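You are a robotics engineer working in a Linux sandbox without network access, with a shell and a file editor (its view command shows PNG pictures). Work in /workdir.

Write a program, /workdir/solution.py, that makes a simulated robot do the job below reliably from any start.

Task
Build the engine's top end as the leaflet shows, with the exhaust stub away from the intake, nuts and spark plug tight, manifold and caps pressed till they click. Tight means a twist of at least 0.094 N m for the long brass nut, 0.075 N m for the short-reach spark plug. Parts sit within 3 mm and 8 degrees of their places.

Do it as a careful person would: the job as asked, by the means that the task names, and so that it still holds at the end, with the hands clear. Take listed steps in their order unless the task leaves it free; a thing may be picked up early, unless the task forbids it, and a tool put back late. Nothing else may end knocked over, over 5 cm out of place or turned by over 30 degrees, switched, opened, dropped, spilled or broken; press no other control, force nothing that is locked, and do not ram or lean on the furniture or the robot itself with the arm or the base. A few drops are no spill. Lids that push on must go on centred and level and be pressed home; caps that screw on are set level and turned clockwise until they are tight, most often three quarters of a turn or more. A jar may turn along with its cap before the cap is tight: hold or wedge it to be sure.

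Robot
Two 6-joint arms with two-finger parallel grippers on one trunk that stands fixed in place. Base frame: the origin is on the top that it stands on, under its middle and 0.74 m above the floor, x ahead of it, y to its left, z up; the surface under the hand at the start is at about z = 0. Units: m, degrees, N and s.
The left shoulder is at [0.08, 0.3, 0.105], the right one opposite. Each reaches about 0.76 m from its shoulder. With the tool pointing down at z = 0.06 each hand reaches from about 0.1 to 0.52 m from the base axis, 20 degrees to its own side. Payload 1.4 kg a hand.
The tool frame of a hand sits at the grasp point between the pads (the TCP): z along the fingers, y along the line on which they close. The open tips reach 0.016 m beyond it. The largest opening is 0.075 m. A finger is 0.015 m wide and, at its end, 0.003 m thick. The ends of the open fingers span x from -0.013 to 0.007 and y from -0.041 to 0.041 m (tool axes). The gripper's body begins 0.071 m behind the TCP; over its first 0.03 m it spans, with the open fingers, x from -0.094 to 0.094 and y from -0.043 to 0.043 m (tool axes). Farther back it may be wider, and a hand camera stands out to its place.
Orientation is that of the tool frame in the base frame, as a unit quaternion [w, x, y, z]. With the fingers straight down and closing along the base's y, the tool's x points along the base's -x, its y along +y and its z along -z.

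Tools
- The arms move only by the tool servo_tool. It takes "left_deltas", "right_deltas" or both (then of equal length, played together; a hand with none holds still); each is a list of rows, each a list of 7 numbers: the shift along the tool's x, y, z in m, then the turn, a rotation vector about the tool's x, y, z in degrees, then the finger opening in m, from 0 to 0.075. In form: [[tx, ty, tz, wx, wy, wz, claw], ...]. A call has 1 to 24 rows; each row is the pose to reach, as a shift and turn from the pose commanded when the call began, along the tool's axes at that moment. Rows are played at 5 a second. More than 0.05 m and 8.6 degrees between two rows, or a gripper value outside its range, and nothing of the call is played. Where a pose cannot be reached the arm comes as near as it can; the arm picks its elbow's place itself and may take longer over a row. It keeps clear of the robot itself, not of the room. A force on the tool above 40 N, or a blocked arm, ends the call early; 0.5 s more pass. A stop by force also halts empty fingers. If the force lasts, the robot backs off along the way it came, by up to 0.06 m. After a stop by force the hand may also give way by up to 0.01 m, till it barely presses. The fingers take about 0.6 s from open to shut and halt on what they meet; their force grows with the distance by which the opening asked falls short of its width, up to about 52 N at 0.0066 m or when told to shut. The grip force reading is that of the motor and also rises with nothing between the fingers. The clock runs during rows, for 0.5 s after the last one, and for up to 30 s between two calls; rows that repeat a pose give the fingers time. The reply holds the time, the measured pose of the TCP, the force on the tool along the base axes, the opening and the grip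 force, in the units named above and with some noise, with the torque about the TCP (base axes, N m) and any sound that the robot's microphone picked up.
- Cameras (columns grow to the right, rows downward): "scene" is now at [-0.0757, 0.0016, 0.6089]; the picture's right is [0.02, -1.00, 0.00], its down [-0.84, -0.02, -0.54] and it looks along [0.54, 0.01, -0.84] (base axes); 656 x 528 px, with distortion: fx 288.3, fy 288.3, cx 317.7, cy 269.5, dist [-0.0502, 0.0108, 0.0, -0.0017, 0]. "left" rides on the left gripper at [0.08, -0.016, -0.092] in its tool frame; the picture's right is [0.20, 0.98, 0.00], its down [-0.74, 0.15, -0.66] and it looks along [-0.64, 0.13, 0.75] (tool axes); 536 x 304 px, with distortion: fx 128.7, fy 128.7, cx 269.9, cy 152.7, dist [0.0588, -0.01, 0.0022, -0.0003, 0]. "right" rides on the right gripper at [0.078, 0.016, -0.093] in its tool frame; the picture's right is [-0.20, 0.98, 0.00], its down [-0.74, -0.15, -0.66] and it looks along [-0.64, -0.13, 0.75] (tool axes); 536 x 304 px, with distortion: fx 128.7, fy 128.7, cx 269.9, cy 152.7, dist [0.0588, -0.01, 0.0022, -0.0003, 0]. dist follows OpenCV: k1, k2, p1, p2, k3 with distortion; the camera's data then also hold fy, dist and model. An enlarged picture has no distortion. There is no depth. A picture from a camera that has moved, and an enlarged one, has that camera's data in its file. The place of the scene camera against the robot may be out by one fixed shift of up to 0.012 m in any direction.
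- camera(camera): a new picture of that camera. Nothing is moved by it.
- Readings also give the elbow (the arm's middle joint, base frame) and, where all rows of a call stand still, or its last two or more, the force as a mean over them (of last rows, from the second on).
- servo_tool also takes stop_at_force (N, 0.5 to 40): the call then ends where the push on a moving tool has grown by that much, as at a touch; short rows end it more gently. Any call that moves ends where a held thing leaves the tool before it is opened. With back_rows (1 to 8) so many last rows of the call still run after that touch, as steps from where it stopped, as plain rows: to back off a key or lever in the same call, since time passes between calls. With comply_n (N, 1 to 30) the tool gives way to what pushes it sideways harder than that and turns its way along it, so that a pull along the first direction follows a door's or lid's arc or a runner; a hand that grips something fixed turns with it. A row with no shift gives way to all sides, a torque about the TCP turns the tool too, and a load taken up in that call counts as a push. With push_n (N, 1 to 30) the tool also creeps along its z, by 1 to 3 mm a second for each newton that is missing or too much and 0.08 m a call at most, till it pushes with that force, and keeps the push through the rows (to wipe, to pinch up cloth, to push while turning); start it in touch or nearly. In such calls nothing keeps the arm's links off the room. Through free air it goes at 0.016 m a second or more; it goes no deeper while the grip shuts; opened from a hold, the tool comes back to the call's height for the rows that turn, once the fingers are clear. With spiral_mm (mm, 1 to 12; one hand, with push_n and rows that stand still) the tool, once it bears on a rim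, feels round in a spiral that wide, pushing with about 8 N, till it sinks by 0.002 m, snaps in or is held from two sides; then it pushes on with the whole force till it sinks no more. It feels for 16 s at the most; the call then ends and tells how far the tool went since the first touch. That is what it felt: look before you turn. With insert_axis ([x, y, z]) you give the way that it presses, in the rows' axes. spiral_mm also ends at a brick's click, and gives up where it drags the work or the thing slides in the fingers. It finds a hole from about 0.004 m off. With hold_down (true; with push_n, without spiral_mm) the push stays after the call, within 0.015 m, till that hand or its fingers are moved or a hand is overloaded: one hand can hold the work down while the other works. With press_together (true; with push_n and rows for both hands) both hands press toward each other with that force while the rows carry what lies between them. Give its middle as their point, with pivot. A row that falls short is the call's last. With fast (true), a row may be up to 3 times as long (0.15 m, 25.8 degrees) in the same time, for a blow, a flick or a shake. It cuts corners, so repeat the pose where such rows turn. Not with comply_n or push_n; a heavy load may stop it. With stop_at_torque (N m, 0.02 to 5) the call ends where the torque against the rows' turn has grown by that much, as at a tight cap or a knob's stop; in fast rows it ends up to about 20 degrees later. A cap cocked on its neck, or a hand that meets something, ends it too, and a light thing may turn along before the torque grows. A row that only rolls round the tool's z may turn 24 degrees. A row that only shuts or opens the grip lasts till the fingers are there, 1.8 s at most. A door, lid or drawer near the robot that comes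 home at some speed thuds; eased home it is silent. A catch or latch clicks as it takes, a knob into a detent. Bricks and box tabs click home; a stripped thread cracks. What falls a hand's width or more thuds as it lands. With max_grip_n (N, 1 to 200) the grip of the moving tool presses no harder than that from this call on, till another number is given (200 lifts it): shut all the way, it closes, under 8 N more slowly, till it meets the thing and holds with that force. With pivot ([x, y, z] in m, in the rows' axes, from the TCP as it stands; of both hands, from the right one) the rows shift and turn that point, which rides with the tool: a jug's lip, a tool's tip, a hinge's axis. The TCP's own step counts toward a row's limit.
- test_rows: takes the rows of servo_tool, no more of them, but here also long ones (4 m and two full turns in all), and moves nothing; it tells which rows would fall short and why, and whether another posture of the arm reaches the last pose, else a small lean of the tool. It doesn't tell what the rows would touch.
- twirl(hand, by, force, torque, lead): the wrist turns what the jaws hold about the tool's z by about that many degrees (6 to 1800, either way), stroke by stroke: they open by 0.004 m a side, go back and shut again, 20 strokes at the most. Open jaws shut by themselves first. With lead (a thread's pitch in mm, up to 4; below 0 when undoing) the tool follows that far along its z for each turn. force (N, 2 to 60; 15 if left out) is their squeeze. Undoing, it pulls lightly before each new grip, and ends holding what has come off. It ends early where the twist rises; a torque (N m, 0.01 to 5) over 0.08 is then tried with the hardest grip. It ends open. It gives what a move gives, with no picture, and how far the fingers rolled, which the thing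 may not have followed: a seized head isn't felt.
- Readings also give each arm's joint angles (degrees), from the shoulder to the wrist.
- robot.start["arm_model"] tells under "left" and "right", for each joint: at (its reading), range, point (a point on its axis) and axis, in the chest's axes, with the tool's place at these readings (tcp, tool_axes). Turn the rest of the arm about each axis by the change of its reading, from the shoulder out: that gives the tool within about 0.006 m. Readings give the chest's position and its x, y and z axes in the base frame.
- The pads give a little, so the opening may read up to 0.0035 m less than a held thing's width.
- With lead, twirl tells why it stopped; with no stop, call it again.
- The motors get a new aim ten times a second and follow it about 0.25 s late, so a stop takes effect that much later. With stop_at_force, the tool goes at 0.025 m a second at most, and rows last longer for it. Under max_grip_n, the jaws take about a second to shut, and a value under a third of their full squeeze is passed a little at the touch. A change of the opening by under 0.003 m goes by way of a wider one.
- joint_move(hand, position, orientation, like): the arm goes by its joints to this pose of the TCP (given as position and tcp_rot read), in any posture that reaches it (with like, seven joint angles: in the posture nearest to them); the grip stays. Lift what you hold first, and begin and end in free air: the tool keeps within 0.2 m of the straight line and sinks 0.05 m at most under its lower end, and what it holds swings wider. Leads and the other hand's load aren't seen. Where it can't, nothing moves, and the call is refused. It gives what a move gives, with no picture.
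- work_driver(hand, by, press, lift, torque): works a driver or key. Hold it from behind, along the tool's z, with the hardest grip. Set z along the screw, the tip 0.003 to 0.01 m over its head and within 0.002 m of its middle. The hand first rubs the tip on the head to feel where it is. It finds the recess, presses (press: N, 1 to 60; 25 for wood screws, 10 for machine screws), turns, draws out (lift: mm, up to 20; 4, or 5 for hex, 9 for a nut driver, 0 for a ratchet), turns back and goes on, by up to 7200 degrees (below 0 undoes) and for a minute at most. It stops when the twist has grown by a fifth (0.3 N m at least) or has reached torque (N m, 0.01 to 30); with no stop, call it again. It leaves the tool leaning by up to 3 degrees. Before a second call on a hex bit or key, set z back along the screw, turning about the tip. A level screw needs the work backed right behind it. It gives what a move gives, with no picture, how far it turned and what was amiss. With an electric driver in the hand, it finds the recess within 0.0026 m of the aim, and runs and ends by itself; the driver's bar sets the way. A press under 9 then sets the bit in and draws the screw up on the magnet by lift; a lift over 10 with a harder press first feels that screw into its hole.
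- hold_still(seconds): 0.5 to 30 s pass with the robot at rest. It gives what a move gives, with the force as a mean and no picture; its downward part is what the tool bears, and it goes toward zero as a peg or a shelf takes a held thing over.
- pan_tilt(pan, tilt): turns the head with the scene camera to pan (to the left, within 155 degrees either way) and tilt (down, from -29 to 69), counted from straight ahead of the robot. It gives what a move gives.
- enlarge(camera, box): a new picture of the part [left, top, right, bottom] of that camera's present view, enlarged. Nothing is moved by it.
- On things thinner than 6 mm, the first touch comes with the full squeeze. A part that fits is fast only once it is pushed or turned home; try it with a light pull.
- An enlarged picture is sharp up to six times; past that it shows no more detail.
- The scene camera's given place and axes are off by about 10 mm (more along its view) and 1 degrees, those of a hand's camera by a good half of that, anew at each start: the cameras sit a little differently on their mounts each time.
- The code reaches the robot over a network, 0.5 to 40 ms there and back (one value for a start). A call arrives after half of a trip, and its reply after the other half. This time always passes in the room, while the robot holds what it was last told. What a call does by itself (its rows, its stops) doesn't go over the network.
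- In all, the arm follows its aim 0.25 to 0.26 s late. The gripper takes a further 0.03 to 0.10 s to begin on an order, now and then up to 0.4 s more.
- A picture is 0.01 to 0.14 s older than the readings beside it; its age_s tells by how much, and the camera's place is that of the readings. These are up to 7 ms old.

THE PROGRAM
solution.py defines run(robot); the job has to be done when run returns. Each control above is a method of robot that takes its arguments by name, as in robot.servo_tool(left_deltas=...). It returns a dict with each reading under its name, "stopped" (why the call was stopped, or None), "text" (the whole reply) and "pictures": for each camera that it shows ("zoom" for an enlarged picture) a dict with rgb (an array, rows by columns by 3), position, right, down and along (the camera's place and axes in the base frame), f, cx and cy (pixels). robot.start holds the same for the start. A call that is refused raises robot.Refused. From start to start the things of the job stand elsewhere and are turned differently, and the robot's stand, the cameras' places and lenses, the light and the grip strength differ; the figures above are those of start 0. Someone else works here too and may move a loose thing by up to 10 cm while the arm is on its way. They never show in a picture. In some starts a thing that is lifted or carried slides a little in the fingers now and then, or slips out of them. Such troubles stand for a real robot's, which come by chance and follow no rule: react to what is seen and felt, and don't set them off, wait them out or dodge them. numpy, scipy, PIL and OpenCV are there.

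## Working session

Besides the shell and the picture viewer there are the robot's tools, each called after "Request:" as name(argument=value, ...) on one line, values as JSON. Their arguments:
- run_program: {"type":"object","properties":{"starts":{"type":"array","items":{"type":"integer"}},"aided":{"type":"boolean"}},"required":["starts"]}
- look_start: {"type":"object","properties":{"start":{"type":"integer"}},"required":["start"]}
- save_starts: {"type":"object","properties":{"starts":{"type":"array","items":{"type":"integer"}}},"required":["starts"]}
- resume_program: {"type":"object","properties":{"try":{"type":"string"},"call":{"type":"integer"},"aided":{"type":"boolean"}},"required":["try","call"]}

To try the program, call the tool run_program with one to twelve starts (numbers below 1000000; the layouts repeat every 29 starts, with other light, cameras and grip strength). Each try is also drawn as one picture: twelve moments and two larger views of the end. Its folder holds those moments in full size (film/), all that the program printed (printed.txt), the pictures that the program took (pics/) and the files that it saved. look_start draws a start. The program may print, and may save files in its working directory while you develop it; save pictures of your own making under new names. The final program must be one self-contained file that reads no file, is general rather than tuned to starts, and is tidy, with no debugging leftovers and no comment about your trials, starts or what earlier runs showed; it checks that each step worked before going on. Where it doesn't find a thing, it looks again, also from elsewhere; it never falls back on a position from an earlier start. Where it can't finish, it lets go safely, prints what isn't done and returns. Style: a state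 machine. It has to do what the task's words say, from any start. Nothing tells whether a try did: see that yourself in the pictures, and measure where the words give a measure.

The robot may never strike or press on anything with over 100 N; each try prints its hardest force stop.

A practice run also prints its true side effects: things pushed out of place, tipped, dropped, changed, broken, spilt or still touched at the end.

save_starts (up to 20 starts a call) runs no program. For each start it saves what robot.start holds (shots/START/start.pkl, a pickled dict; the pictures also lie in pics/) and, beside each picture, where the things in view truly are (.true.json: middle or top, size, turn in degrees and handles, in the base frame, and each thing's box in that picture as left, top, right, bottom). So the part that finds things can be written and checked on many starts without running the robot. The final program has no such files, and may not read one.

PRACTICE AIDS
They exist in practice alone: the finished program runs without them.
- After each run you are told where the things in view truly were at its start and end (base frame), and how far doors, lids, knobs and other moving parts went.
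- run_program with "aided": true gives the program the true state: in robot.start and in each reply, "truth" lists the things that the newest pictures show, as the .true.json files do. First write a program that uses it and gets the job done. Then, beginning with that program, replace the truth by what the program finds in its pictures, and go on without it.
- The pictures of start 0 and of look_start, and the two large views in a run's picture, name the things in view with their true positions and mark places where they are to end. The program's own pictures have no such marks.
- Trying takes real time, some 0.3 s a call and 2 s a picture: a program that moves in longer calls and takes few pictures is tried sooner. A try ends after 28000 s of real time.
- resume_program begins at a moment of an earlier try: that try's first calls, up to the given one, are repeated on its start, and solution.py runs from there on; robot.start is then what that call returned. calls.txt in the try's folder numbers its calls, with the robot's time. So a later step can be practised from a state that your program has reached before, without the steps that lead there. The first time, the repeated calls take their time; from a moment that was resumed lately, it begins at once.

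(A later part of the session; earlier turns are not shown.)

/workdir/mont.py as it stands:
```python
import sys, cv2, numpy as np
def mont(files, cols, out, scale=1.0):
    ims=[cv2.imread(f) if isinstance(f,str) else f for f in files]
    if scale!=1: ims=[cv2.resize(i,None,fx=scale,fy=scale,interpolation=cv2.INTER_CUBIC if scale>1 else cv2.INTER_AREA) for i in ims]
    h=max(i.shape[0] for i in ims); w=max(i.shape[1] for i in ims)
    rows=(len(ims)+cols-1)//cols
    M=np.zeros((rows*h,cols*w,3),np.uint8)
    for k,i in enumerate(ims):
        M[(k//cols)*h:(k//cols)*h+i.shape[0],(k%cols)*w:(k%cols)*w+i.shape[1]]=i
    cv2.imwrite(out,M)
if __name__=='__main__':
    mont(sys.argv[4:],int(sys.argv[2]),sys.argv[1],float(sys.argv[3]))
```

Request:
run_program(starts=[0,1,2,3])

```text
start 0: the program crashed; ended at 17 s after 25 calls; force stops 0; side effects: none; picture: runs/003_start0/film.png
truly, at the start (base frame, m): hollow dowel middle [0.487, -0.166, 0.01], turned 64.0 degrees; hollow dowel middle [0.28, -0.385, 0.019], turned -111.0 degrees; green base gasket middle [0.269, 0.19, 0.018], turned -86.0 degrees; finned cylinder middle [0.425, 0.123, 0.028], turned 174.0 degrees; copper head gasket middle [0.258, 0.29, 0.018], turned -90.0 degrees; cylinder head middle [0.393, 0.413, 0.012], turned -84.0 degrees; thick head washer middle [0.333, 0.321, 0.014], turned -89.0 degrees; thick head washer middle [0.344, 0.258, 0.019], turned -90.0 degrees; thick head washer middle [0.345, 0.211, 0.019], turned -90.0 degrees; thick head washer middle [0.329, 0.158, 0.011], turned -91.0 degrees; reed valve middle [0.305, -0.263, 0.027], turned 134.0 degrees; long brass nut middle [0.428, -0.113, 0.009], turned -100.0 degrees; long brass nut middle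 [0.352, -0.438, 0.009], turned -122.0 degrees; long brass nut middle [0.521, -0.385, 0.009], turned -32.0 degrees; long brass nut middle [0.357, -0.056, 0.017], turned 15.0 degrees; short-reach spark plug middle [0.446, -0.077, 0.034], turned 176.0 degrees
truly, at the end (base frame, m): hollow dowel middle [0.487, -0.166, 0.01], turned 64.0 degrees; hollow dowel middle [0.28, -0.385, 0.019], turned -111.0 degrees; green base gasket middle [0.269, 0.19, 0.018], turned -86.0 degrees; finned cylinder middle [0.425, 0.123, 0.028], turned 174.0 degrees; copper head gasket middle [0.258, 0.29, 0.018], turned -90.0 degrees; cylinder head middle [0.393, 0.413, 0.012], turned -84.0 degrees; thick head washer middle [0.333, 0.321, 0.014], turned -89.0 degrees; thick head washer middle [0.344, 0.258, 0.019], turned -90.0 degrees; thick head washer middle [0.345, 0.211, 0.019], turned -90.0 degrees; thick head washer middle [0.329, 0.158, 0.011], turned -91.0 degrees; reed valve middle [0.305, -0.263, 0.027], turned 134.0 degrees; long brass nut middle [0.428, -0.113, 0.009], turned -100.0 degrees; long brass nut middle [0.352, -0.438, 0.009], turned -122.0 degrees; long brass nut middle [0.357, -0.056, 0.017], turned 15.0 degrees; short-reach spark plug middle [0.446, -0.077, 0.034], turned 176.0 degrees; orange suppressor cap middle [0.246, -0.224, 0.031], turned -111.0 degrees
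.0, 0.0, 75.8, 87.7, 89.5, 5.9]
small real 0.57 sim 10.9 [] None [0.3568, -0.2616, 0.1611] [-0.012, -0.003, 1.0, 0.003] [8.3, 0.3, 3.8] [6.2, 17.6, 0.0, 76.2, 87.5, 89.5, 5.9]
small real 1.28 sim 11.6 [] None [0.3552, -0.2618, 0.1608] [-0.014, -0.003, 1.0, 0.003] [2.5, -0.7, 1.0] [6.2, 17.5, 0.0, 76.5, 87.6, 89.5, 5.9]
small real 0.62 sim 12.3 [] None [0.3553, -0.2618, 0.1612] [-0.014, -0.003, 1.0, 0.003] [-1.3, -1.0, -2.1] [6.2, 17.5, 0.0, 76.3, 87.7, 89.5, 5.9]
small real 0.45 sim 13.0 [] None [0.3561, -0.2617, 0.161] [-0.012, -0.002, 1.0, 0.003] [-0.9, -0.2, -0.6] [6.2, 17.5, 0.0, 76.3, 87.5, 89.5, 5.9]
small real 0.62 sim 13.8 [] None [0.3569, -0.2617, 0.1619] [-0.011, -0.003, 1.0, 0.004] [-2.0, -0.2, -0.9] [6.2, 17.5, 0.0, 76.0, 87.6, 89.5, 5.9]
small real 0.69 sim 14.5 [] None [0.3581, -0.2617, 0.1626] [-0.009, -0.003, 1.0, 0.003] [-1.5, -0.2, -1.0] [6.2, 17.7, 0.0, 75.7, 87.6, 89.5, 5.9]
small real 0.53 sim 15.2 [] None [0.3582, -0.2617, 0.1626] [-0.009, -0.003, 1.0, 0.003] [-1.0, -0.2, -1.3] [6.2, 17.7, 0.0, 75.7, 87.6, 89.5, 5.9]
small real 0.67 sim 15.9 [] None [0.3588, -0.2615, 0.1631] [-0.008, -0.003, 1.0, 0.004] [-3.3, -0.4, -0.3] [6.2, 17.8, 0.0, 75.4, 87.6, 89.5, 5.9]
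small real 1.40 sim 16.6 [] None [0.3604, -0.2613, 0.1631] [-0.008, -0.003, 1.0, 0.004] [-3.1, -0.6, -2.1] [6.2, 18.2, 0.0, 74.9, 87.8, 89.5, 5.9]
small real 0.67 sim 17.3 [] None [0.3611, -0.2609, 0.163] [-0.006, 0.001, 1.0, 0.003] [-0.4, -0.5, 0.1] [6.2, 18.1, 0.0, 74.9, 87.6, 89.5, 6.3]
test real 0.24 sim None [] None None None None None
right hand would fall short: row 1 (row 1: joint 4 at its end (1 is at the shoulder); short by 0.491 m and 0.0 degrees; no clear posture reaches the last pose from here) dict_keys(['stopped', 'text', 'right hand would fall short', 'pictures'])
Traceback (most recent call last):
  File "solution.py", line 24, in run
    r=T('jm',robot.joint_move,hand='right',position=[0.3,-0.4,0.2],orientation=[0,0,1,0])
  File "solution.py", line 5, in T
    t=time.time(); r=f(**k);
                     ~^^^^^
Refused: it found no way there; nothing moved

start 1: the program crashed; ended at 18 s after 25 calls; force stops 0; side effects: none; picture: runs/003_start1/film.png
truly, at the start (base frame, m): hollow dowel middle [0.097, -0.169, 0.01], turned -7.0 degrees; hollow dowel middle [0.155, -0.052, 0.01], turned 164.0 degrees; green base gasket middle [0.207, 0.28, 0.018], turned -90.0 degrees; finned cylinder middle [0.374, -0.008, 0.028], turned 57.0 degrees; copper head gasket middle [0.236, 0.379, 0.017], turned -98.0 degrees; cylinder head middle [0.388, 0.195, 0.012], turned 138.0 degrees; thick head washer middle [0.295, 0.407, 0.019], turned -90.0 degrees; thick head washer middle [0.295, 0.359, 0.019], turned -90.0 degrees; thick head washer middle [0.295, 0.311, 0.019], turned -90.0 degrees; thick head washer middle [0.264, 0.302, 0.011], turned -85.0 degrees; reed valve middle [0.4, -0.125, 0.018], turned -4.0 degrees; long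 brass nut middle [0.285, -0.358, 0.009], turned -129.0 degrees; long brass nut middle [0.074, -0.029, 0.009], turned -171.0 degrees; long brass nut middle [0.211, -0.177, 0.018], turned -31.0 degrees; long brass nut middle [0.28, -0.138, 0.018], turned 103.0 degrees; short-reach spark plug middle [0.223, -0.121, 0.043], turned 155.0 degrees
truly, at the end (base frame, m): hollow dowel middle [0.097, -0.169, 0.01], turned -7.0 degrees; hollow dowel middle [0.155, -0.052, 0.01], turned 164.0 degrees; green base gasket middle [0.207, 0.28, 0.018], turned -90.0 degrees; finned cylinder middle [0.374, -0.008, 0.028], turned 57.0 degrees; copper head gasket middle [0.236, 0.379, 0.017], turned -98.0 degrees; cylinder head middle [0.388, 0.195, 0.012], turned 138.0 degrees; thick head washer middle [0.295, 0.407, 0.019], turned -90.0 degrees; thick head washer middle [0.295, 0.359, 0.019], turned -90.0 degrees; thick head washer middle [0.295, 0.311, 0.019], turned -90.0 degrees; thick head washer middle [0.264, 0.302, 0.011], turned -85.0 degrees; reed valve middle [0.4, -0.125, 0.018], turned -4.0 degrees; long brass nut middle [0.285, -0.358, 0.009], turned -129.0 degrees; long brass nut middle [0.074, -0.029, 0.009], turned -171.0 degrees; long brass nut middle [0.211, -0.177, 0.018], turned -31.0 degrees; long brass nut middle [0.28, -0.138, 0.018], turned 103.0 degrees; short-reach spark plug middle [0.223, -0.121, 0.043], turned 155.0 degrees
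] [6.3, 17.7, 0.0, 76.3, 87.5, 89.6, 6.2]
small real 0.64 sim 11.0 [] None [0.3562, -0.2606, 0.1603] [-0.013, -0.001, 1.0, 0.002] [1.8, 0.3, -0.3] [6.4, 17.7, 0.0, 76.3, 87.5, 89.6, 6.3]
small real 1.46 sim 11.7 [] None [0.3549, -0.261, 0.1606] [-0.013, -0.001, 1.0, 0.002] [3.3, -0.8, 0.9] [6.4, 17.4, 0.0, 76.6, 87.5, 89.6, 6.3]
small real 0.69 sim 12.5 [] None [0.3549, -0.261, 0.1605] [-0.014, -0.001, 1.0, 0.002] [0.5, -0.1, -1.2] [6.4, 17.4, 0.0, 76.6, 87.5, 89.6, 6.3]
small real 0.71 sim 13.2 [] None [0.3552, -0.2614, 0.1607] [-0.013, -0.001, 1.0, 0.002] [-1.9, 0.0, -0.6] [6.3, 17.4, 0.0, 76.6, 87.5, 89.6, 6.3]
small real 0.68 sim 13.9 [] None [0.3556, -0.2624, 0.1612] [-0.013, 0.001, 1.0, 0.002] [-7.0, 0.1, -4.6] [6.1, 17.4, 0.0, 76.5, 87.6, 89.6, 6.2]
small real 0.54 sim 14.6 [] None [0.3572, -0.2608, 0.1616] [-0.01, -0.001, 1.0, 0.003] [-1.4, 0.2, -0.3] [6.4, 17.6, 0.0, 76.1, 87.5, 89.6, 6.3]
small real 0.57 sim 15.4 [] None [0.3578, -0.2605, 0.162] [-0.009, -0.001, 1.0, 0.003] [-1.7, 0.3, -0.9] [6.4, 17.7, 0.0, 75.9, 87.5, 89.6, 6.3]
small real 0.63 sim 16.1 [] None [0.3593, -0.2602, 0.1619] [-0.008, -0.001, 1.0, 0.003] [-1.7, -1.1, 1.4] [6.4, 17.9, 0.0, 75.6, 87.4, 89.6, 6.3]
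small real 1.29 sim 16.8 [] None [0.3611, -0.2606, 0.1623] [-0.007, -0.001, 1.0, 0.003] [-1.7, 0.3, -2.2] [6.3, 18.2, 0.0, 75.0, 87.6, 89.6, 6.3]
small real 0.54 sim 17.5 [] None [0.362, -0.26, 0.1619] [-0.009, -0.001, 1.0, 0.003] [-8.0, -1.6, -4.9] [6.4, 18.6, 0.0, 74.6, 87.7, 89.6, 6.3]
test real 0.21 sim None [] None None None None None
right hand would fall short: row 1 (row 1: joint 4 at its end (1 is at the shoulder); short by 0.491 m and 0.0 degrees; no clear posture reaches the last pose from here) dict_keys(['stopped', 'text', 'right hand would fall short', 'pictures'])
Traceback (most recent call last):
  File "solution.py", line 24, in run
    r=T('jm',robot.joint_move,hand='right',position=[0.3,-0.4,0.2],orientation=[0,0,1,0])
  File "solution.py", line 5, in T
    t=time.time(); r=f(**k);
                     ~^^^^^
Refused: it found no way there; nothing moved

start 2: the program crashed; ended at 18 s after 25 calls; force stops 0; side effects: none; picture: runs/003_start2/film.png
truly, at the start (base frame, m): hollow dowel middle [0.363, 0.007, 0.01], turned 9.0 degrees; hollow dowel middle [0.408, 0.037, 0.01], turned -56.0 degrees; green base gasket middle [0.219, 0.285, 0.018], turned -96.0 degrees; finned cylinder middle [0.406, 0.289, 0.028], turned 43.0 degrees; copper head gasket middle [0.235, 0.387, 0.018], turned -94.0 degrees; cylinder head middle [0.397, 0.118, 0.012], turned 7.0 degrees; thick head washer middle [0.295, 0.407, 0.019], turned -90.0 degrees; thick head washer middle [0.295, 0.359, 0.019], turned -90.0 degrees; thick head washer middle [0.295, 0.311, 0.019], turned -90.0 degrees; thick head washer middle [0.283, 0.264, 0.014], turned -88.0 degrees; reed valve middle [0.098, 0.099, 0.018], turned 89.0 degrees; long brass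 nut middle [0.23, -0.194, 0.018], turned -145.0 degrees; long brass nut middle [0.118, -0.197, 0.009], turned -84.0 degrees; long brass nut middle [0.31, -0.146, 0.018], turned 55.0 degrees; long brass nut middle [0.185, -0.036, 0.009], turned 138.0 degrees; short-reach spark plug middle [0.206, -0.103, 0.043], turned 54.0 degrees
truly, at the end (base frame, m): hollow dowel middle [0.363, 0.007, 0.01], turned 9.0 degrees; hollow dowel middle [0.408, 0.037, 0.01], turned -56.0 degrees; green base gasket middle [0.219, 0.285, 0.018], turned -96.0 degrees; finned cylinder middle [0.406, 0.289, 0.028], turned 43.0 degrees; copper head gasket middle [0.235, 0.387, 0.018], turned -94.0 degrees; cylinder head middle [0.397, 0.118, 0.012], turned 7.0 degrees; thick head washer middle [0.295, 0.407, 0.019], turned -90.0 degrees; thick head washer middle [0.295, 0.359, 0.019], turned -90.0 degrees; thick head washer middle [0.295, 0.311, 0.019], turned -90.0 degrees; thick head washer middle [0.283, 0.264, 0.014], turned -88.0 degrees; reed valve middle [0.098, 0.099, 0.018], turned 89.0 degrees; long brass nut middle [0.23, -0.194, 0.018], turned -145.0 degrees; long brass nut middle [0.118, -0.197, 0.009], turned -84.0 degrees; long brass nut middle [0.31, -0.146, 0.018], turned 55.0 degrees; long brass nut middle [0.185, -0.036, 0.009], turned 138.0 degrees; short-reach spark plug middle [0.206, -0.103, 0.043], turned 54.0 degrees
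9, 0.7, 3.0] [6.8, 17.0, 0.0, 77.3, 87.4, 89.6, 7.4]
small real 0.61 sim 11.3 [] None [0.352, -0.2576, 0.16] [-0.016, 0.004, 1.0, 0.002] [0.4, 0.1, -0.5] [6.9, 17.0, 0.0, 77.2, 87.5, 89.6, 7.4]
small real 1.44 sim 12.1 [] None [0.3514, -0.2574, 0.161] [-0.014, 0.004, 1.0, 0.002] [8.2, 0.1, 3.1] [7.0, 16.7, 0.0, 77.4, 87.4, 89.6, 7.5]
small real 0.60 sim 12.8 [] None [0.3514, -0.2577, 0.1608] [-0.015, 0.004, 1.0, 0.002] [0.7, -0.1, 0.4] [7.0, 16.8, 0.0, 77.4, 87.4, 89.6, 7.5]
small real 0.52 sim 13.5 [] None [0.3516, -0.2578, 0.1614] [-0.014, 0.004, 1.0, 0.002] [-0.7, -0.2, -1.1] [6.9, 16.8, 0.0, 77.2, 87.5, 89.6, 7.4]
small real 0.67 sim 14.3 [] None [0.3532, -0.2574, 0.1625] [-0.01, 0.004, 1.0, 0.003] [-2.5, -0.3, -1.8] [6.9, 16.8, 0.0, 76.9, 87.5, 89.6, 7.5]
small real 0.56 sim 15.0 [] None [0.355, -0.2575, 0.1627] [-0.01, 0.005, 1.0, 0.003] [-2.1, -0.6, -1.9] [6.9, 17.2, 0.0, 76.4, 87.5, 89.6, 7.4]
small real 0.64 sim 15.7 [] None [0.355, -0.2575, 0.1627] [-0.01, 0.005, 1.0, 0.003] [-1.1, -0.5, -0.9] [6.9, 17.2, 0.0, 76.4, 87.5, 89.6, 7.4]
small real 0.58 sim 16.5 [] None [0.3571, -0.2567, 0.163] [-0.009, 0.004, 1.0, 0.003] [2.7, -0.2, 0.8] [6.9, 17.6, 0.0, 75.7, 87.7, 89.6, 7.5]
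small real 1.53 sim 17.2 [] None [0.3573, -0.2575, 0.163] [-0.011, 0.005, 1.0, 0.003] [-6.7, -0.6, -3.7] [6.8, 17.7, 0.0, 75.6, 87.8, 89.6, 7.4]
small real 0.67 sim 17.9 [] None [0.3578, -0.2566, 0.1622] [-0.011, 0.004, 1.0, 0.003] [-2.3, -1.1, -1.3] [6.9, 17.9, 0.0, 75.5, 87.7, 89.6, 7.5]
test real 0.26 sim None [] None None None None None
right hand would fall short: row 1 (row 1: joint 4 at its end (1 is at the shoulder); short by 0.491 m and 0.0 degrees; no clear posture reaches the last pose from here) dict_keys(['stopped', 'text', 'right hand would fall short', 'pictures'])
Traceback (most recent call last):
  File "solution.py", line 24, in run
    r=T('jm',robot.joint_move,hand='right',position=[0.3,-0.4,0.2],orientation=[0,0,1,0])
  File "solution.py", line 5, in T
    t=time.time(); r=f(**k);
                     ~^^^^^
Refused: it found no way there; nothing moved

start 3: the program crashed; ended at 18 s after 25 calls; force stops 0; side effects: none; picture: runs/003_start3/film.png
truly, at the start (base frame, m): hollow dowel middle [0.42, -0.215, 0.01], turned -136.0 degrees; hollow dowel middle [0.335, -0.146, 0.019], turned 105.0 degrees; green base gasket middle [0.257, 0.28, 0.018], turned -90.0 degrees; finned cylinder middle [0.437, 0.494, 0.028], turned 109.0 degrees; copper head gasket middle [0.258, 0.39, 0.018], turned -90.0 degrees; cylinder head middle [0.421, 0.178, 0.012], turned 53.0 degrees; thick head washer middle [0.346, 0.407, 0.019], turned -91.0 degrees; thick head washer middle [0.315, 0.36, 0.011], turned -91.0 degrees; thick head washer middle [0.316, 0.327, 0.011], turned -89.0 degrees; thick head washer middle [0.33, 0.289, 0.011], turned -88.0 degrees; reed valve middle [0.23, -0.053, 0.011], turned -179.0 degrees; long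 brass nut middle [0.464, -0.26, 0.009], turned -158.0 degrees; long brass nut middle [0.091, -0.158, 0.009], turned 13.0 degrees; long brass nut middle [0.184, 0.187, 0.009], turned -110.0 degrees; short-reach spark plug middle [0.412, -0.081, 0.034], turned -69.0 degrees; orange suppressor cap middle [0.087, -0.079, 0.022], turned 60.0 degrees
truly, at the end (base frame, m): hollow dowel middle [0.42, -0.215, 0.01], turned -136.0 degrees; hollow dowel middle [0.335, -0.146, 0.019], turned 105.0 degrees; green base gasket middle [0.257, 0.28, 0.018], turned -90.0 degrees; finned cylinder middle [0.437, 0.494, 0.028], turned 109.0 degrees; copper head gasket middle [0.258, 0.39, 0.018], turned -90.0 degrees; cylinder head middle [0.421, 0.178, 0.012], turned 53.0 degrees; thick head washer middle [0.346, 0.407, 0.019], turned -91.0 degrees; thick head washer middle [0.315, 0.36, 0.011], turned -91.0 degrees; thick head washer middle [0.316, 0.327, 0.011], turned -89.0 degrees; thick head washer middle [0.33, 0.289, 0.011], turned -88.0 degrees; reed valve middle [0.23, -0.053, 0.011], turned -179.0 degrees; long brass nut middle [0.464, -0.26, 0.009], turned -158.0 degrees; long brass nut middle [0.091, -0.158, 0.009], turned 13.0 degrees; long brass nut middle [0.184, 0.187, 0.009], turned -110.0 degrees; short-reach spark plug middle [0.412, -0.081, 0.034], turned -69.0 degrees; orange suppressor cap middle [0.087, -0.079, 0.022], turned 60.0 degrees
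4] [2.3, -1.4, 1.0] [6.1, 18.0, 0.0, 75.9, 87.6, 89.4, 6.1]
small real 0.69 sim 11.0 [] None [0.3561, -0.2617, 0.1603] [-0.014, 0.0, 1.0, 0.004] [2.0, 0.1, 0.8] [6.1, 17.6, 0.0, 76.4, 87.5, 89.4, 6.1]
small real 1.45 sim 11.7 [] None [0.3553, -0.2615, 0.1607] [-0.014, 0.0, 1.0, 0.004] [7.8, -0.7, 2.9] [6.2, 17.5, 0.0, 76.5, 87.6, 89.4, 6.1]
small real 0.61 sim 12.4 [] None [0.3556, -0.2616, 0.1605] [-0.014, 0.0, 1.0, 0.004] [0.1, -0.8, -0.6] [6.2, 17.6, 0.0, 76.5, 87.5, 89.4, 6.1]
small real 0.64 sim 13.2 [] None [0.3559, -0.2615, 0.1607] [-0.013, 0.0, 1.0, 0.003] [-1.0, 0.0, -0.5] [6.2, 17.6, 0.0, 76.4, 87.5, 89.4, 6.1]
small real 0.56 sim 13.9 [] None [0.3563, -0.2618, 0.1606] [-0.012, 0.0, 1.0, 0.003] [0.3, 0.0, 0.1] [6.1, 17.6, 0.0, 76.4, 87.4, 89.4, 6.1]
small real 0.67 sim 14.7 [] None [0.3585, -0.2626, 0.1623] [-0.008, 0.002, 1.0, 0.004] [4.4, 0.8, 3.5] [5.9, 17.6, 0.0, 75.8, 87.4, 89.4, 6.1]
small real 0.70 sim 15.5 [] None [0.3583, -0.2618, 0.162] [-0.009, 0.001, 1.0, 0.004] [-1.4, -0.8, -0.8] [6.1, 17.7, 0.0, 75.8, 87.5, 89.4, 6.1]
small real 0.61 sim 16.2 [] None [0.3601, -0.2614, 0.1622] [-0.009, 0.001, 1.0, 0.004] [-3.2, -1.0, -2.2] [6.1, 18.1, 0.0, 75.2, 87.6, 89.4, 6.2]
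small real 1.39 sim 16.9 [] None [0.3605, -0.2616, 0.1617] [-0.009, 0.001, 1.0, 0.004] [-2.1, -0.5, -1.5] [6.1, 18.2, 0.0, 75.2, 87.5, 89.4, 6.1]
small real 0.62 sim 17.7 [] None [0.3627, -0.2616, 0.1621] [-0.007, 0.001, 1.0, 0.004] [1.4, 0.0, 0.2] [6.0, 18.5, 0.0, 74.7, 87.6, 89.4, 6.1]
test real 0.22 sim None [] None None None None None
right hand would fall short: row 1 (row 1: joint 4 at its end (1 is at the shoulder); short by 0.491 m and 0.0 degrees; no clear posture reaches the last pose from here) dict_keys(['stopped', 'text', 'right hand would fall short', 'pictures'])
Traceback (most recent call last):
  File "solution.py", line 24, in run
    r=T('jm',robot.joint_move,hand='right',position=[0.3,-0.4,0.2],orientation=[0,0,1,0])
  File "solution.py", line 5, in T
    t=time.time(); r=f(**k);
                     ~^^^^^
Refused: it found no way there; nothing moved
```

```bash
cd /workdir; head -42 runs/003_start0/printed.txt | cut -c1-330; for s in 0 1 2 3; do grep t0 runs/003_start$s/printed.txt; done; ls -la --time-style=full-iso runs/003*/film.png
```

```text
2 /workdir/runs/003_start0
t0 1797996014.8547516
servo1 real 0.58 sim 0.7 [] None [0.3994, -0.2957, 0.1453] [-0.011, -0.001, 1.0, 0.004] [-8.4, -0.6, -4.9] [0.5, 27.2, 0.0, 66.3, 87.8, 89.6, 0.4]
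time: 0.7
left_position: [0.3979, 0.2958, 0.1122]
left_tcp_rot: [-0.009, 0.0, 1.0, -0.003]
left_contact_force: [0.7, -0.4, -0.5]
left_ft_torque: [0.0, -0.03, -0.01]
left_grip_width: 0.075
left_grasp_force: 0.0
left_joint angles: [0.4, 25.6, 0.0, 76.2, 79.2, 89.6, 0.4]
left_elbow: [0.1941, 0.2991, 0.3429]
right_position: [0.3994, -0.2957, 0.1453]
right_tcp_rot: [-0.011, -0.001, 1.0, 0.004]
right_contact_force: [-8.4, -0.6, -4.9]
right_ft_torque: [-0.01, -0.12, 0.0]
right_grip_width: 0.075
right_grasp_force: 0.0
right_joint angles: [0.5, 27.2, 0.0, 66.3, 87.8, 89.6, 0.4]
right_elbow: [0.2009, -0.2989, 0.3399]
right hand out of reach, approached as far as the arm can: row 1 (row 1: joint 4 at its end (1 is at the shoulder); short by 0.014 m and 0.0 degrees)
right joints allow a turn about the tool's z of: [120.0, -120.0]
chest position: [-0.0001, 0.0001, 0.1051]
chest axes: [[1.0, 0.0, 0.0], [0.0, 1.0, 0.0], [0.0, 0.0, 1.0]]
head pan, tilt: [1.1, 57.3]
servo24 real 1.99 sim 3.3 [] None [0.3634, -0.2619, 0.1603] [-0.011, -0.002, 1.0, 0.003] [1.6, -0.6, 0.3] [6.1, 19.2, 0.0, 74.3, 87.8, 89.5, 5.7]
hold real 1.71 sim 5.8 [] None [0.3634, -0.2619, 0.1603] [-0.011, -0.002, 1.0, 0.003] [2.2, -0.7, 0.6] [6.1, 19.2, 0.0, 74.3, 87.8, 89.5, 5.7]
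cam real 1.51 sim None ['right'] None None None None None
taken dict_keys(['stopped', 'text', 'taken', 'pictures'])
zoom real 0.60 sim None ['zoom'] None None None None None
3.85 times; it has an f, cx and cy of its own dict_keys(['stopped', 'text', '3.85 times; it has an f, cx and cy of its own', 'pictures'])
cam real 1.17 sim None ['scene'] None None None None None
taken dict_keys(['stopped', 'text', 'taken', 'pictures'])
zoom real 1.01 sim None ['zoom'] None None None None None
4.59 times; it has an f, cx and cy of its own dict_keys(['stopped', 'text', '4.59 times; it has an f, cx and cy of its own', 'pictures'])
small real 0.61 sim 6.6 [] None [0.3614, -0.2614, 0.1605] [-0.012, -0.002, 1.0, 0.003] [5.5, 0.8, 2.3] [6.2, 18.7, 0.0, 74.8, 87.7, 89.5, 5.9]
small real 0.74 sim 7.3 [] None [0.3611, -0.2615, 0.1604] [-0.013, -0.002, 1.0, 0.004] [2.0, -0.5, 0.9] [6.1, 18.8, 0.0, 74.8, 87.8, 89.5, 5.8]
small real 0.67 sim 8.0 [] None [0.3595, -0.2615, 0.1602] [-0.013, -0.002, 1.0, 0.004] [2.6, 0.1, 1.3] [6.2, 18.4, 0.0, 75.4, 87.7, 89.5, 5.8]
small real 0.70 sim 8.7 [] None [0.3594, -0.2617, 0.1603] [-0.013, -0.002, 1.0, 0.004] [1.8, -0.2, 0.9] [6.1, 18.4, 0.0, 75.4, 87.7, 89.5, 5.8]
small real 0.58 sim 9.4 [] None [0.3582, -0.2615, 0.1613] [-0.012, -0.003, 1.0, 0.004] [3.1, 0.5, 1.2] [6.2, 18.0, 0.0, 75.6, 87.7, 89.5, 5.9]
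small real 0.68 sim 10.2 [] None [0.3576, -0.2615, 0.1607] [-0.014, -0.003, 1.0, 0.003] [2.3, -0.6, 0.3] [6.2, 18.0, 0.0, 75.8, 87.7, 89.5, 5.9]
small real 0.57 sim 10.9 [] None [0.3568, -0.2616, 0.1611] [-0.012, -0.003, 1.0, 0.003] [8.3, 0.3, 3.8] [6.2, 17.6, 0.0, 76.2, 87.5, 89.5, 5.9]
2 /workdir/runs/003_start0
t0 1797996014.8547516
t0 1797996011.0037255
t0 1797996013.9963064
t0 1797996011.8507545
-rw-r--r-- 1 agent agent 1169109 1970-01-01 00:00:00.000000000 +0000 runs/003_start0/film.png
-rw-r--r-- 1 agent agent 1088927 1970-01-01 00:00:00.000000000 +0000 runs/003_start1/film.png
-rw-r--r-- 1 agent agent 1110028 1970-01-01 00:00:00.000000000 +0000 runs/003_start2/film.png
-rw-r--r-- 1 agent agent 1076143 1970-01-01 00:00:00.000000000 +0000 runs/003_start3/film.png
```

```bash
cd /workdir; cat > kin0.py <<'EOF'
import numpy as np, pickle
from scipy.spatial.transform import Rotation as Ro
from scipy.optimize import least_squares
np.set_printoptions(precision=4,suppress=True,linewidth=160)
def zero_model(m):
    at=np.radians(m['at']); P=np.array(m['point']); A=np.array(m['axis']); tcp=np.array(m['tcp']); T=np.array(m['tool_axes']).T
    P=P.copy();A=A.copy()
    ref=np.radians([0,0,0,90,0,90,0])
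    for j in range(7):
        if j==2: continue
        R=Ro.from_rotvec(A[j]/np.linalg.norm(A[j])*(ref[j]-at[j])).as_matrix()
        for k in range(j+1,7):
            P[k]=P[j]+R@(P[k]-P[j]);A[k]=R@A[k]
        tcp=P[j]+R@(tcp-P[j]);T=R@T
    return P,A,tcp,T
for side in ('left','right'):
    L=[zero_model(pickle.load(open(f'shots/{s}/start.pkl','rb'))['arm_model'][side]) for s in range(20)]
    for k in range(4):
        print(np.mean([l[k] for l in L],0), np.std([l[k] for l in L],0).max())
EOF
python3 kin0.py
```

```text
[[ 0.06    0.3    -0.0409]
 [ 0.08    0.3    -0.    ]
 [ 0.08    0.3    -0.    ]
 [ 0.08    0.3     0.264 ]
 [ 0.325   0.3     0.324 ]
 [ 0.399   0.3     0.3635]
 [ 0.4343  0.3     0.324 ]] 6.558987970953123e-05
[[ 0.  0. -1.]
 [-0.  1.  0.]
 [ 0.  0.  0.]
 [-0.  1.  0.]
 [-0.  1.  0.]
 [ 0. -0.  1.]
 [-1. -0.  0.]] 8.776644514766008e-05
[0.5653 0.3    0.2801] 6.0556436726732246e-05
[[-0.     -0.0001  1.    ]
 [ 0.      1.      0.    ]
 [-1.      0.     -0.    ]] 9.338964677169705e-05
[[ 0.06   -0.3    -0.0409]
 [ 0.08   -0.3    -0.    ]
 [ 0.08   -0.3    -0.    ]
 [ 0.08   -0.3     0.264 ]
 [ 0.325  -0.3     0.324 ]
 [ 0.399  -0.3     0.3635]
 [ 0.4343 -0.3     0.324 ]] 6.390909317913715e-05
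[[ 0.  0.  1.]
 [-0.  1.  0.]
 [ 0.  0.  0.]
 [-0.  1. -0.]
 [-0.  1. -0.]
 [-0.  0. -1.]
 [ 1. -0. -0.]] 0.00010660988479266122
[ 0.5653 -0.3     0.28  ] 6.654315775015398e-05
[[-0.  0.  1.]
 [ 0.  1. -0.]
 [-1.  0. -0.]] 0.00010844543403390055
```

```bash
cd /workdir; mkdir -p dev; cat > dev/base0.py <<'EOF'
import numpy as np, pickle, time
from scipy.spatial.transform import Rotation
def rot(v): return Rotation.from_rotvec(np.asarray(v,float)).as_matrix()
def rotvec(R): return Rotation.from_matrix(R).as_rotvec()
def Rx(d): return rot([np.radians(d),0,0])
def Ry(d): return rot([0,np.radians(d),0])
def Rz(d): return rot([0,0,np.radians(d)])
def pose(R=None,p=(0,0,0)):
    T=np.eye(4); T[:3,3]=p
    if R is not None: T[:3,:3]=R
    return T
inv=np.linalg.inv
SIDE={'left':1,'right':-1}
DOWN=np.diag([-1.,1,-1])
TOOL=pose(np.array([[0,0,1.],[0,1,0],[-1,0,0]]),[0.1663,0,-0.044])
def qstd(hand,j):
    s=SIDE[hand]
    return np.array([-s*j[0],j[1],j[3]-90,j[4],s*(j[5]-90),-s*j[6]])
def frames(hand,q):
    T=pose(Rz(q[0]),[0.06,0.3*SIDE[hand],0.105]); out=[T]
    for R,p in ((Ry(q[1]),[0.02,0,0]),(Ry(q[2]),[0,0,0.264]),(Ry(q[3]),[0.245,0,0.06]),(Rz(q[4]),[0.074,0,0]),(Rx(q[5]),[0,0,0])):
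        T=T@pose(R,p); out.append(T)
    return out+[T@TOOL]
def fk(hand,q): return frames(hand,q)[-1]
def ik(hand,T):
    F=T@inv(TOOL); w=F[:3,3]-[0.06,0.3*SIDE[hand],0.105]
    a=np.degrees(np.arctan2(w[1],w[0])); M=Rz(-a)@F[:3,:3]
    q5=np.degrees(np.arcsin(M[1,0])); ph=np.arctan2(-M[2,0],M[0,0])
    N=Rz(-q5)@Ry(-np.degrees(ph))@M; q6=np.degrees(np.arctan2(N[2,1],N[1,1]))
    r=np.hypot(w[0],w[1])-0.02-0.074*np.cos(ph); h=w[2]+0.074*np.sin(ph)
    L1,L2=0.264,np.hypot(0.245,0.06); c=(r*r+h*h-L1*L1-L2*L2)/(2*L1*L2)
    if abs(c)>1: return None
    b=np.arccos(c); q2=np.arctan2(r,h)-np.arctan2(L2*np.sin(b),L1+L2*np.cos(b))
    q3=b-np.arctan2(0.245,0.06)
    return np.array([a,np.degrees(q2),np.degrees(q3),np.degrees(ph-q2-q3),q5,q6])
def margin(hand,T):
    q=ik(hand,T)
    if q is None: return -99
    lo=np.array([-173 if hand=='left' else -148,-88,-70,-88,-88,-118]); hi=np.array([148 if hand=='left' else 173,118,85,88,88,118])
    return min((q-lo).min(),(hi-q).min())
class Rig:
    def __init__(s,robot):
        s.robot=robot; s.r=robot.start; s.log=[]; s.claw={'left':0.075,'right':0.075}; s.n=0
    def T(s,hand):
        w,x,y,z=s.r[hand+'_tcp_rot']
        return pose(Rotation.from_quat([x,y,z,w]).as_matrix(),s.r[hand+'_position'])
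    def q(s,hand): return qstd(hand,s.r[hand+'_joint angles'])
    def call(s,name,**k):
        r=getattr(s.robot,name)(**k); s.n+=1
        if 'time' in r: s.r=r
        e={a:b for a,b in s.r.items() if a not in('pictures','truth')}; e['call']=(name,k); e['n']=s.n; e['truth']=r.get('truth'); e['text']=r['text']
        e['pics']={c:{a:b for a,b in p.items() if a!='rgb'} for c,p in r['pictures'].items()}
        s.log.append(e); pickle.dump(s.log,open('log.pkl','wb'))
        return r
    def play(s,hand,poses,**k):
        T0=s.T(hand)
        while poses:
            rows=[]
            for T in poses[:24]:
                D=inv(T0)@T; rows.append([*map(float,D[:3,3]),*map(float,np.degrees(rotvec(D[:3,:3]))),s.claw[hand]])
            T0=poses[:24][-1]; poses=poses[24:]
            r=s.call('servo_tool',**{hand+'_deltas':rows},**k)
        return r
    def line(s,hand,T,step=0.045,**k):
        A=s.T(hand); v=rotvec(A[:3,:3].T@T[:3,:3]); d=T[:3,3]-A[:3,3]
        n=int(max(np.linalg.norm(d)/step,np.degrees(np.linalg.norm(v))/8.3))+1
        return s.play(hand,[pose(A[:3,:3]@rot(v*i/n),A[:3,3]+d*i/n) for i in range(1,n+1)],**k)
    def joints(s,hand,q1):
        q0=s.q(hand)
        for n in range(1,200):
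            P=[fk(hand,q0+(q1-q0)*i/n) for i in range(n+1)]
            if all(np.linalg.norm(a[:3,3]-b[:3,3])<0.045 and np.linalg.norm(rotvec(a[:3,:3].T@b[:3,:3]))<0.14 for a,b in zip(P,P[1:])): break
        return s.play(hand,P[1:])
def project(c,P):
    d=np.atleast_2d(P)-c['position']; z=d@c['along']; x=d@c['right']/z; y=d@c['down']/z
    if 'dist' in c:
        k1,k2,p1,p2,k3=c['dist']; r2=x*x+y*y; g=1+k1*r2+k2*r2*r2
        x,y=x*g+2*p1*x*y+p2*(r2+2*x*x),y*g+p1*(r2+2*y*y)+2*p2*x*y
    return np.c_[x*c['f']+c['cx'],y*c['f']+c['cy']]
def zoom_at(rig,cam,c,P,k):
    h,w=c['rgb'].shape[:2]; u,v=project(c,P)[0]; a,b=w/k/2,h/k/2
    u=np.clip(u,a,w-a); v=np.clip(v,b,h-b)
    return rig.call('enlarge',camera=cam,box=[float(u-a),float(v-b),float(u+a),float(v+b)])
EOF
cat > solution.py <<'EOF'
import sys; sys.path.insert(0,'/workdir/dev')
from base0 import *
def run(robot):
    rig=Rig(robot)
    E=np.array([0.31,0.025,0.085])
    for h in ('left','right'):
        rig.joints(h,np.array([SIDE[h]*25,-10,15,70,0,0.]))
    sc=rig.call('camera',camera='scene')['pictures']['scene']
    zoom_at(rig,'scene',sc,[0.31,0.0,0.07],6)
    for h in ('right','left'):
        s=SIDE[h]
        for (x,y,z,yaw,pitch,roll) in [(0.30,0.15,0.16,30,20,0),(0.30,0.09,0.18,40,25,0),(0.30,0.07,0.20,45,35,40),(0.32,0.09,0.20,40,35,90),(0.27,0.08,0.20,40,25,-40),(0.21,0.03,0.16,60,20,-50),(0.19,0.03,0.10,60,10,-60),(0.19,0.12,0.11,50,10,-10),(0.3,0.17,0.11,30,10,60),(0.37,0.17,0.12,25,15,100)]:
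            T=pose(Rz(-s*yaw)@Ry(-pitch)@Rz(-s*roll)@DOWN,[x,s*y+0.02,z])
            if margin(h,T)<0: print('unreach',h,x,y,z,ik(h,T)); continue
            rig.joints(h,ik(h,T)); rig.line(h,T)
            c=rig.call('camera',camera=h)['pictures'][h]
            zoom_at(rig,h,c,E,2.2)
            zoom_at(rig,'scene',sc,(T@[0,0,-0.04,1])[:3],4)
        rig.joints(h,np.array([SIDE[h]*25,-10,15,70,0,0.]))
EOF
cd dev; python3 -c "
from base0 import *
import pickle
d=pickle.load(open('../shots/3/start.pkl','rb'))
for h in SIDE:
    q=qstd(h,d['arm_model'][h]['at']); print(fk(h,q)[:3,3],d[h+'_position'],ik(h,fk(h,q+5))-q)
    s=SIDE[h]
    for (x,y,z,yaw,pitch,roll) in [(0.30,0.15,0.16,30,20,0),(0.30,0.09,0.18,40,25,0),(0.30,0.07,0.20,45,35,40),(0.32,0.09,0.20,40,35,90),(0.27,0.08,0.20,40,25,-40),(0.21,0.03,0.16,60,20,-50),(0.19,0.03,0.10,60,10,-60),(0.19,0.12,0.11,50,10,-10),(0.3,0.17,0.11,30,10,60),(0.37,0.17,0.12,25,15,100)]:
            T=pose(Rz(-s*yaw)@Ry(-pitch)@Rz(-s*roll)@DOWN,[x,s*y+0.02,z]); print(round(margin(h,T)),end=' ')
"
```

```text
[0.39758784 0.29642769 0.11222272] [0.3975, 0.2965, 0.1122] [5. 5. 5. 5. 5. 5.]
24 26 34 33 21 25 28 23 26 20 [ 0.39890693 -0.29626103  0.11921898] [0.399, -0.2962, 0.1193] [5. 5. 5. 5. 5. 5.]
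24 26 35 38 22 26 28 25 26 27 
```

Request:
run_program(starts=[0], aided=true)

```text
start 0: the program ran to its end; ended at 62 s after 106 calls; force stops 0; side effects: none; picture: runs/004_start0/film.png
truly, at the start (base frame, m): hollow dowel middle [0.487, -0.166, 0.01], turned 64.0 degrees; hollow dowel middle [0.28, -0.385, 0.019], turned -111.0 degrees; green base gasket middle [0.269, 0.19, 0.018], turned -86.0 degrees; finned cylinder middle [0.425, 0.123, 0.028], turned 174.0 degrees; copper head gasket middle [0.258, 0.29, 0.018], turned -90.0 degrees; cylinder head middle [0.393, 0.413, 0.012], turned -84.0 degrees; thick head washer middle [0.333, 0.321, 0.014], turned -89.0 degrees; thick head washer middle [0.344, 0.258, 0.019], turned -90.0 degrees; thick head washer middle [0.345, 0.211, 0.019], turned -90.0 degrees; thick head washer middle [0.329, 0.158, 0.011], turned -91.0 degrees; reed valve middle [0.305, -0.263, 0.027], turned 134.0 degrees; long brass nut middle [0.428, -0.113, 0.009], turned -100.0 degrees; long brass nut middle [0.352, -0.438, 0.009], turned -122.0 degrees; long brass nut middle [0.521, -0.385, 0.009], turned -32.0 degrees; long brass nut middle [0.357, -0.056, 0.017], turned 15.0 degrees; short-reach spark plug middle [0.446, -0.077, 0.034], turned 176.0 degrees
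truly, at the end (base frame, m): hollow dowel middle [0.487, -0.166, 0.01], turned 64.0 degrees; hollow dowel middle [0.28, -0.385, 0.019], turned -111.0 degrees; green base gasket middle [0.269, 0.19, 0.018], turned -86.0 degrees; finned cylinder middle [0.425, 0.123, 0.028], turned 174.0 degrees; copper head gasket middle [0.258, 0.29, 0.018], turned -90.0 degrees; cylinder head middle [0.393, 0.413, 0.012], turned -84.0 degrees; thick head washer middle [0.333, 0.321, 0.014], turned -89.0 degrees; thick head washer middle [0.344, 0.258, 0.019], turned -90.0 degrees; thick head washer middle [0.345, 0.211, 0.019], turned -90.0 degrees; thick head washer middle [0.329, 0.158, 0.011], turned -91.0 degrees; reed valve middle [0.305, -0.263, 0.027], turned 134.0 degrees; long brass nut middle [0.428, -0.113, 0.009], turned -100.0 degrees; long brass nut middle [0.352, -0.438, 0.009], turned -122.0 degrees; long brass nut middle [0.521, -0.385, 0.009], turned -32.0 degrees; short-reach spark plug middle [0.446, -0.077, 0.034], turned 176.0 degrees; orange suppressor cap middle [0.246, -0.224, 0.031], turned -111.0 degrees
```

```bash
cd /workdir; P=runs/004_start0/pics; ls $P/*.png | xargs -n1 basename | tr '\n' ' '; python3 mont.py tmp/a.png 3 1 $P/002_zoom.png $P/005_zoom.png $P/014_zoom.png $P/023_zoom.png $P/029_zoom.png $P/035_zoom.png; python3 mont.py tmp/b.png 3 1 $P/003_right.png $P/004_zoom.png $P/007_zoom.png $P/010_zoom.png $P/013_zoom.png $P/019_zoom.png $P/022_zoom.png $P/028_zoom.png $P/031_zoom.png
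```

```text
000_left.png 000_right.png 000_scene.png 003_scene.png 004_zoom.png 007_right.png 008_zoom.png 009_zoom.png 012_right.png 013_zoom.png 014_zoom.png 018_right.png 019_zoom.png 020_zoom.png 023_right.png 024_zoom.png 025_zoom.png 029_right.png 030_zoom.png 031_zoom.png 034_right.png 035_zoom.png 036_zoom.png 039_right.png 040_zoom.png 041_zoom.png 045_right.png 046_zoom.png 047_zoom.png 050_right.png 051_zoom.png 052_zoom.png 056_right.png 057_zoom.png 058_zoom.png 063_left.png 064_zoom.png 065_zoom.png 068_left.png 069_zoom.png 070_zoom.png 073_left.png 074_zoom.png 075_zoom.png 079_left.png 080_zoom.png 081_zoom.png 085_left.png 086_zoom.png 087_zoom.png 090_left.png 091_zoom.png 092_zoom.png 095_left.png 096_zoom.png 097_zoom.png 101_left.png 102_zoom.png 103_zoom.png 106_left.png 107_zoom.png 108_zoom.png 112_left.png 113_zoom.png 114_zoom.png [ WARN:0@0.009] global loadsave.cpp:275 findDecoder imread_('runs/004_start0/pics/002_zoom.png'): can't open/read file: check file path/integrity
[ WARN:0@0.009] global loadsave.cpp:275 findDecoder imread_('runs/004_start0/pics/005_zoom.png'): can't open/read file: check file path/integrity
[ WARN:0@0.020] global loadsave.cpp:275 findDecoder imread_('runs/004_start0/pics/023_zoom.png'): can't open/read file: check file path/integrity
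[ WARN:0@0.020] global loadsave.cpp:275 findDecoder imread_('runs/004_start0/pics/029_zoom.png'): can't open/read file: check file path/integrity
Traceback (most recent call last):
  File "/workdir/mont.py", line 12, in <module>
    mont(sys.argv[4:],int(sys.argv[2]),sys.argv[1],float(sys.argv[3]))
    ~~~~^^^^^^^^^^^^^^^^^^^^^^^^^^^^^^^^^^^^^^^^^^^^^^^^^^^^^^^^^^^^^^
  File "/workdir/mont.py", line 5, in mont
    h=max(i.shape[0] for i in ims); w=max(i.shape[1] for i in ims)
  File "/workdir/mont.py", line 5, in <genexpr>
    h=max(i.shape[0] for i in ims); w=max(i.shape[1] for i in ims)
          ^^^^^^^
AttributeError: 'NoneType' object has no attribute 'shape'
[ WARN:0@0.006] global loadsave.cpp:275 findDecoder imread_('runs/004_start0/pics/003_right.png'): can't open/read file: check file path/integrity
[ WARN:0@0.015] global loadsave.cpp:275 findDecoder imread_('runs/004_start0/pics/007_zoom.png'): can't open/read file: check file path/integrity
[ WARN:0@0.015] global loadsave.cpp:275 findDecoder imread_('runs/004_start0/pics/010_zoom.png'): can't open/read file: check file path/integrity
[ WARN:0@0.024] global loadsave.cpp:275 findDecoder imread_('runs/004_start0/pics/022_zoom.png'): can't open/read file: check file path/integrity
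[ WARN:0@0.024] global loadsave.cpp:275 findDecoder imread_('runs/004_start0/pics/028_zoom.png'): can't open/read file: check file path/integrity
Traceback (most recent call last):
  File "/workdir/mont.py", line 12, in <module>
    mont(sys.argv[4:],int(sys.argv[2]),sys.argv[1],float(sys.argv[3]))
    ~~~~^^^^^^^^^^^^^^^^^^^^^^^^^^^^^^^^^^^^^^^^^^^^^^^^^^^^^^^^^^^^^^
  File "/workdir/mont.py", line 5, in mont
    h=max(i.shape[0] for i in ims); w=max(i.shape[1] for i in ims)
  File "/workdir/mont.py", line 5, in <genexpr>
    h=max(i.shape[0] for i in ims); w=max(i.shape[1] for i in ims)
          ^^^^^^^
AttributeError: 'NoneType' object has no attribute 'shape'
```

```bash
cd /workdir; cat > mp.py <<'EOF'
import sys,glob
from mont import mont
out,cols,scale,run=sys.argv[1:5]
d=sorted(glob.glob(f'/workdir/runs/{run}*'))[0]
mont([glob.glob(f'{d}/pics/{int(n):03d}_*.png')[0] for n in sys.argv[5:]],int(cols),f'/workdir/tmp/{out}.png',float(scale))
EOF
python3 mp.py a 3 1 004 4 9 20 25 47 58; python3 mp.py b 3 1 004 7 13 19 24 35 40 46 51 57;  head -12 runs/004_start0/calls.txt
```

```text
1 1.5 s servo_tool
2 3.1 s servo_tool
3 3.1 s camera
4 3.1 s enlarge
5 5.0 s servo_tool
6 5.7 s servo_tool
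7 5.8 s camera
8 5.8 s enlarge
9 5.8 s enlarge
10 6.7 s servo_tool
11 7.4 s servo_tool
12 7.4 s camera
```

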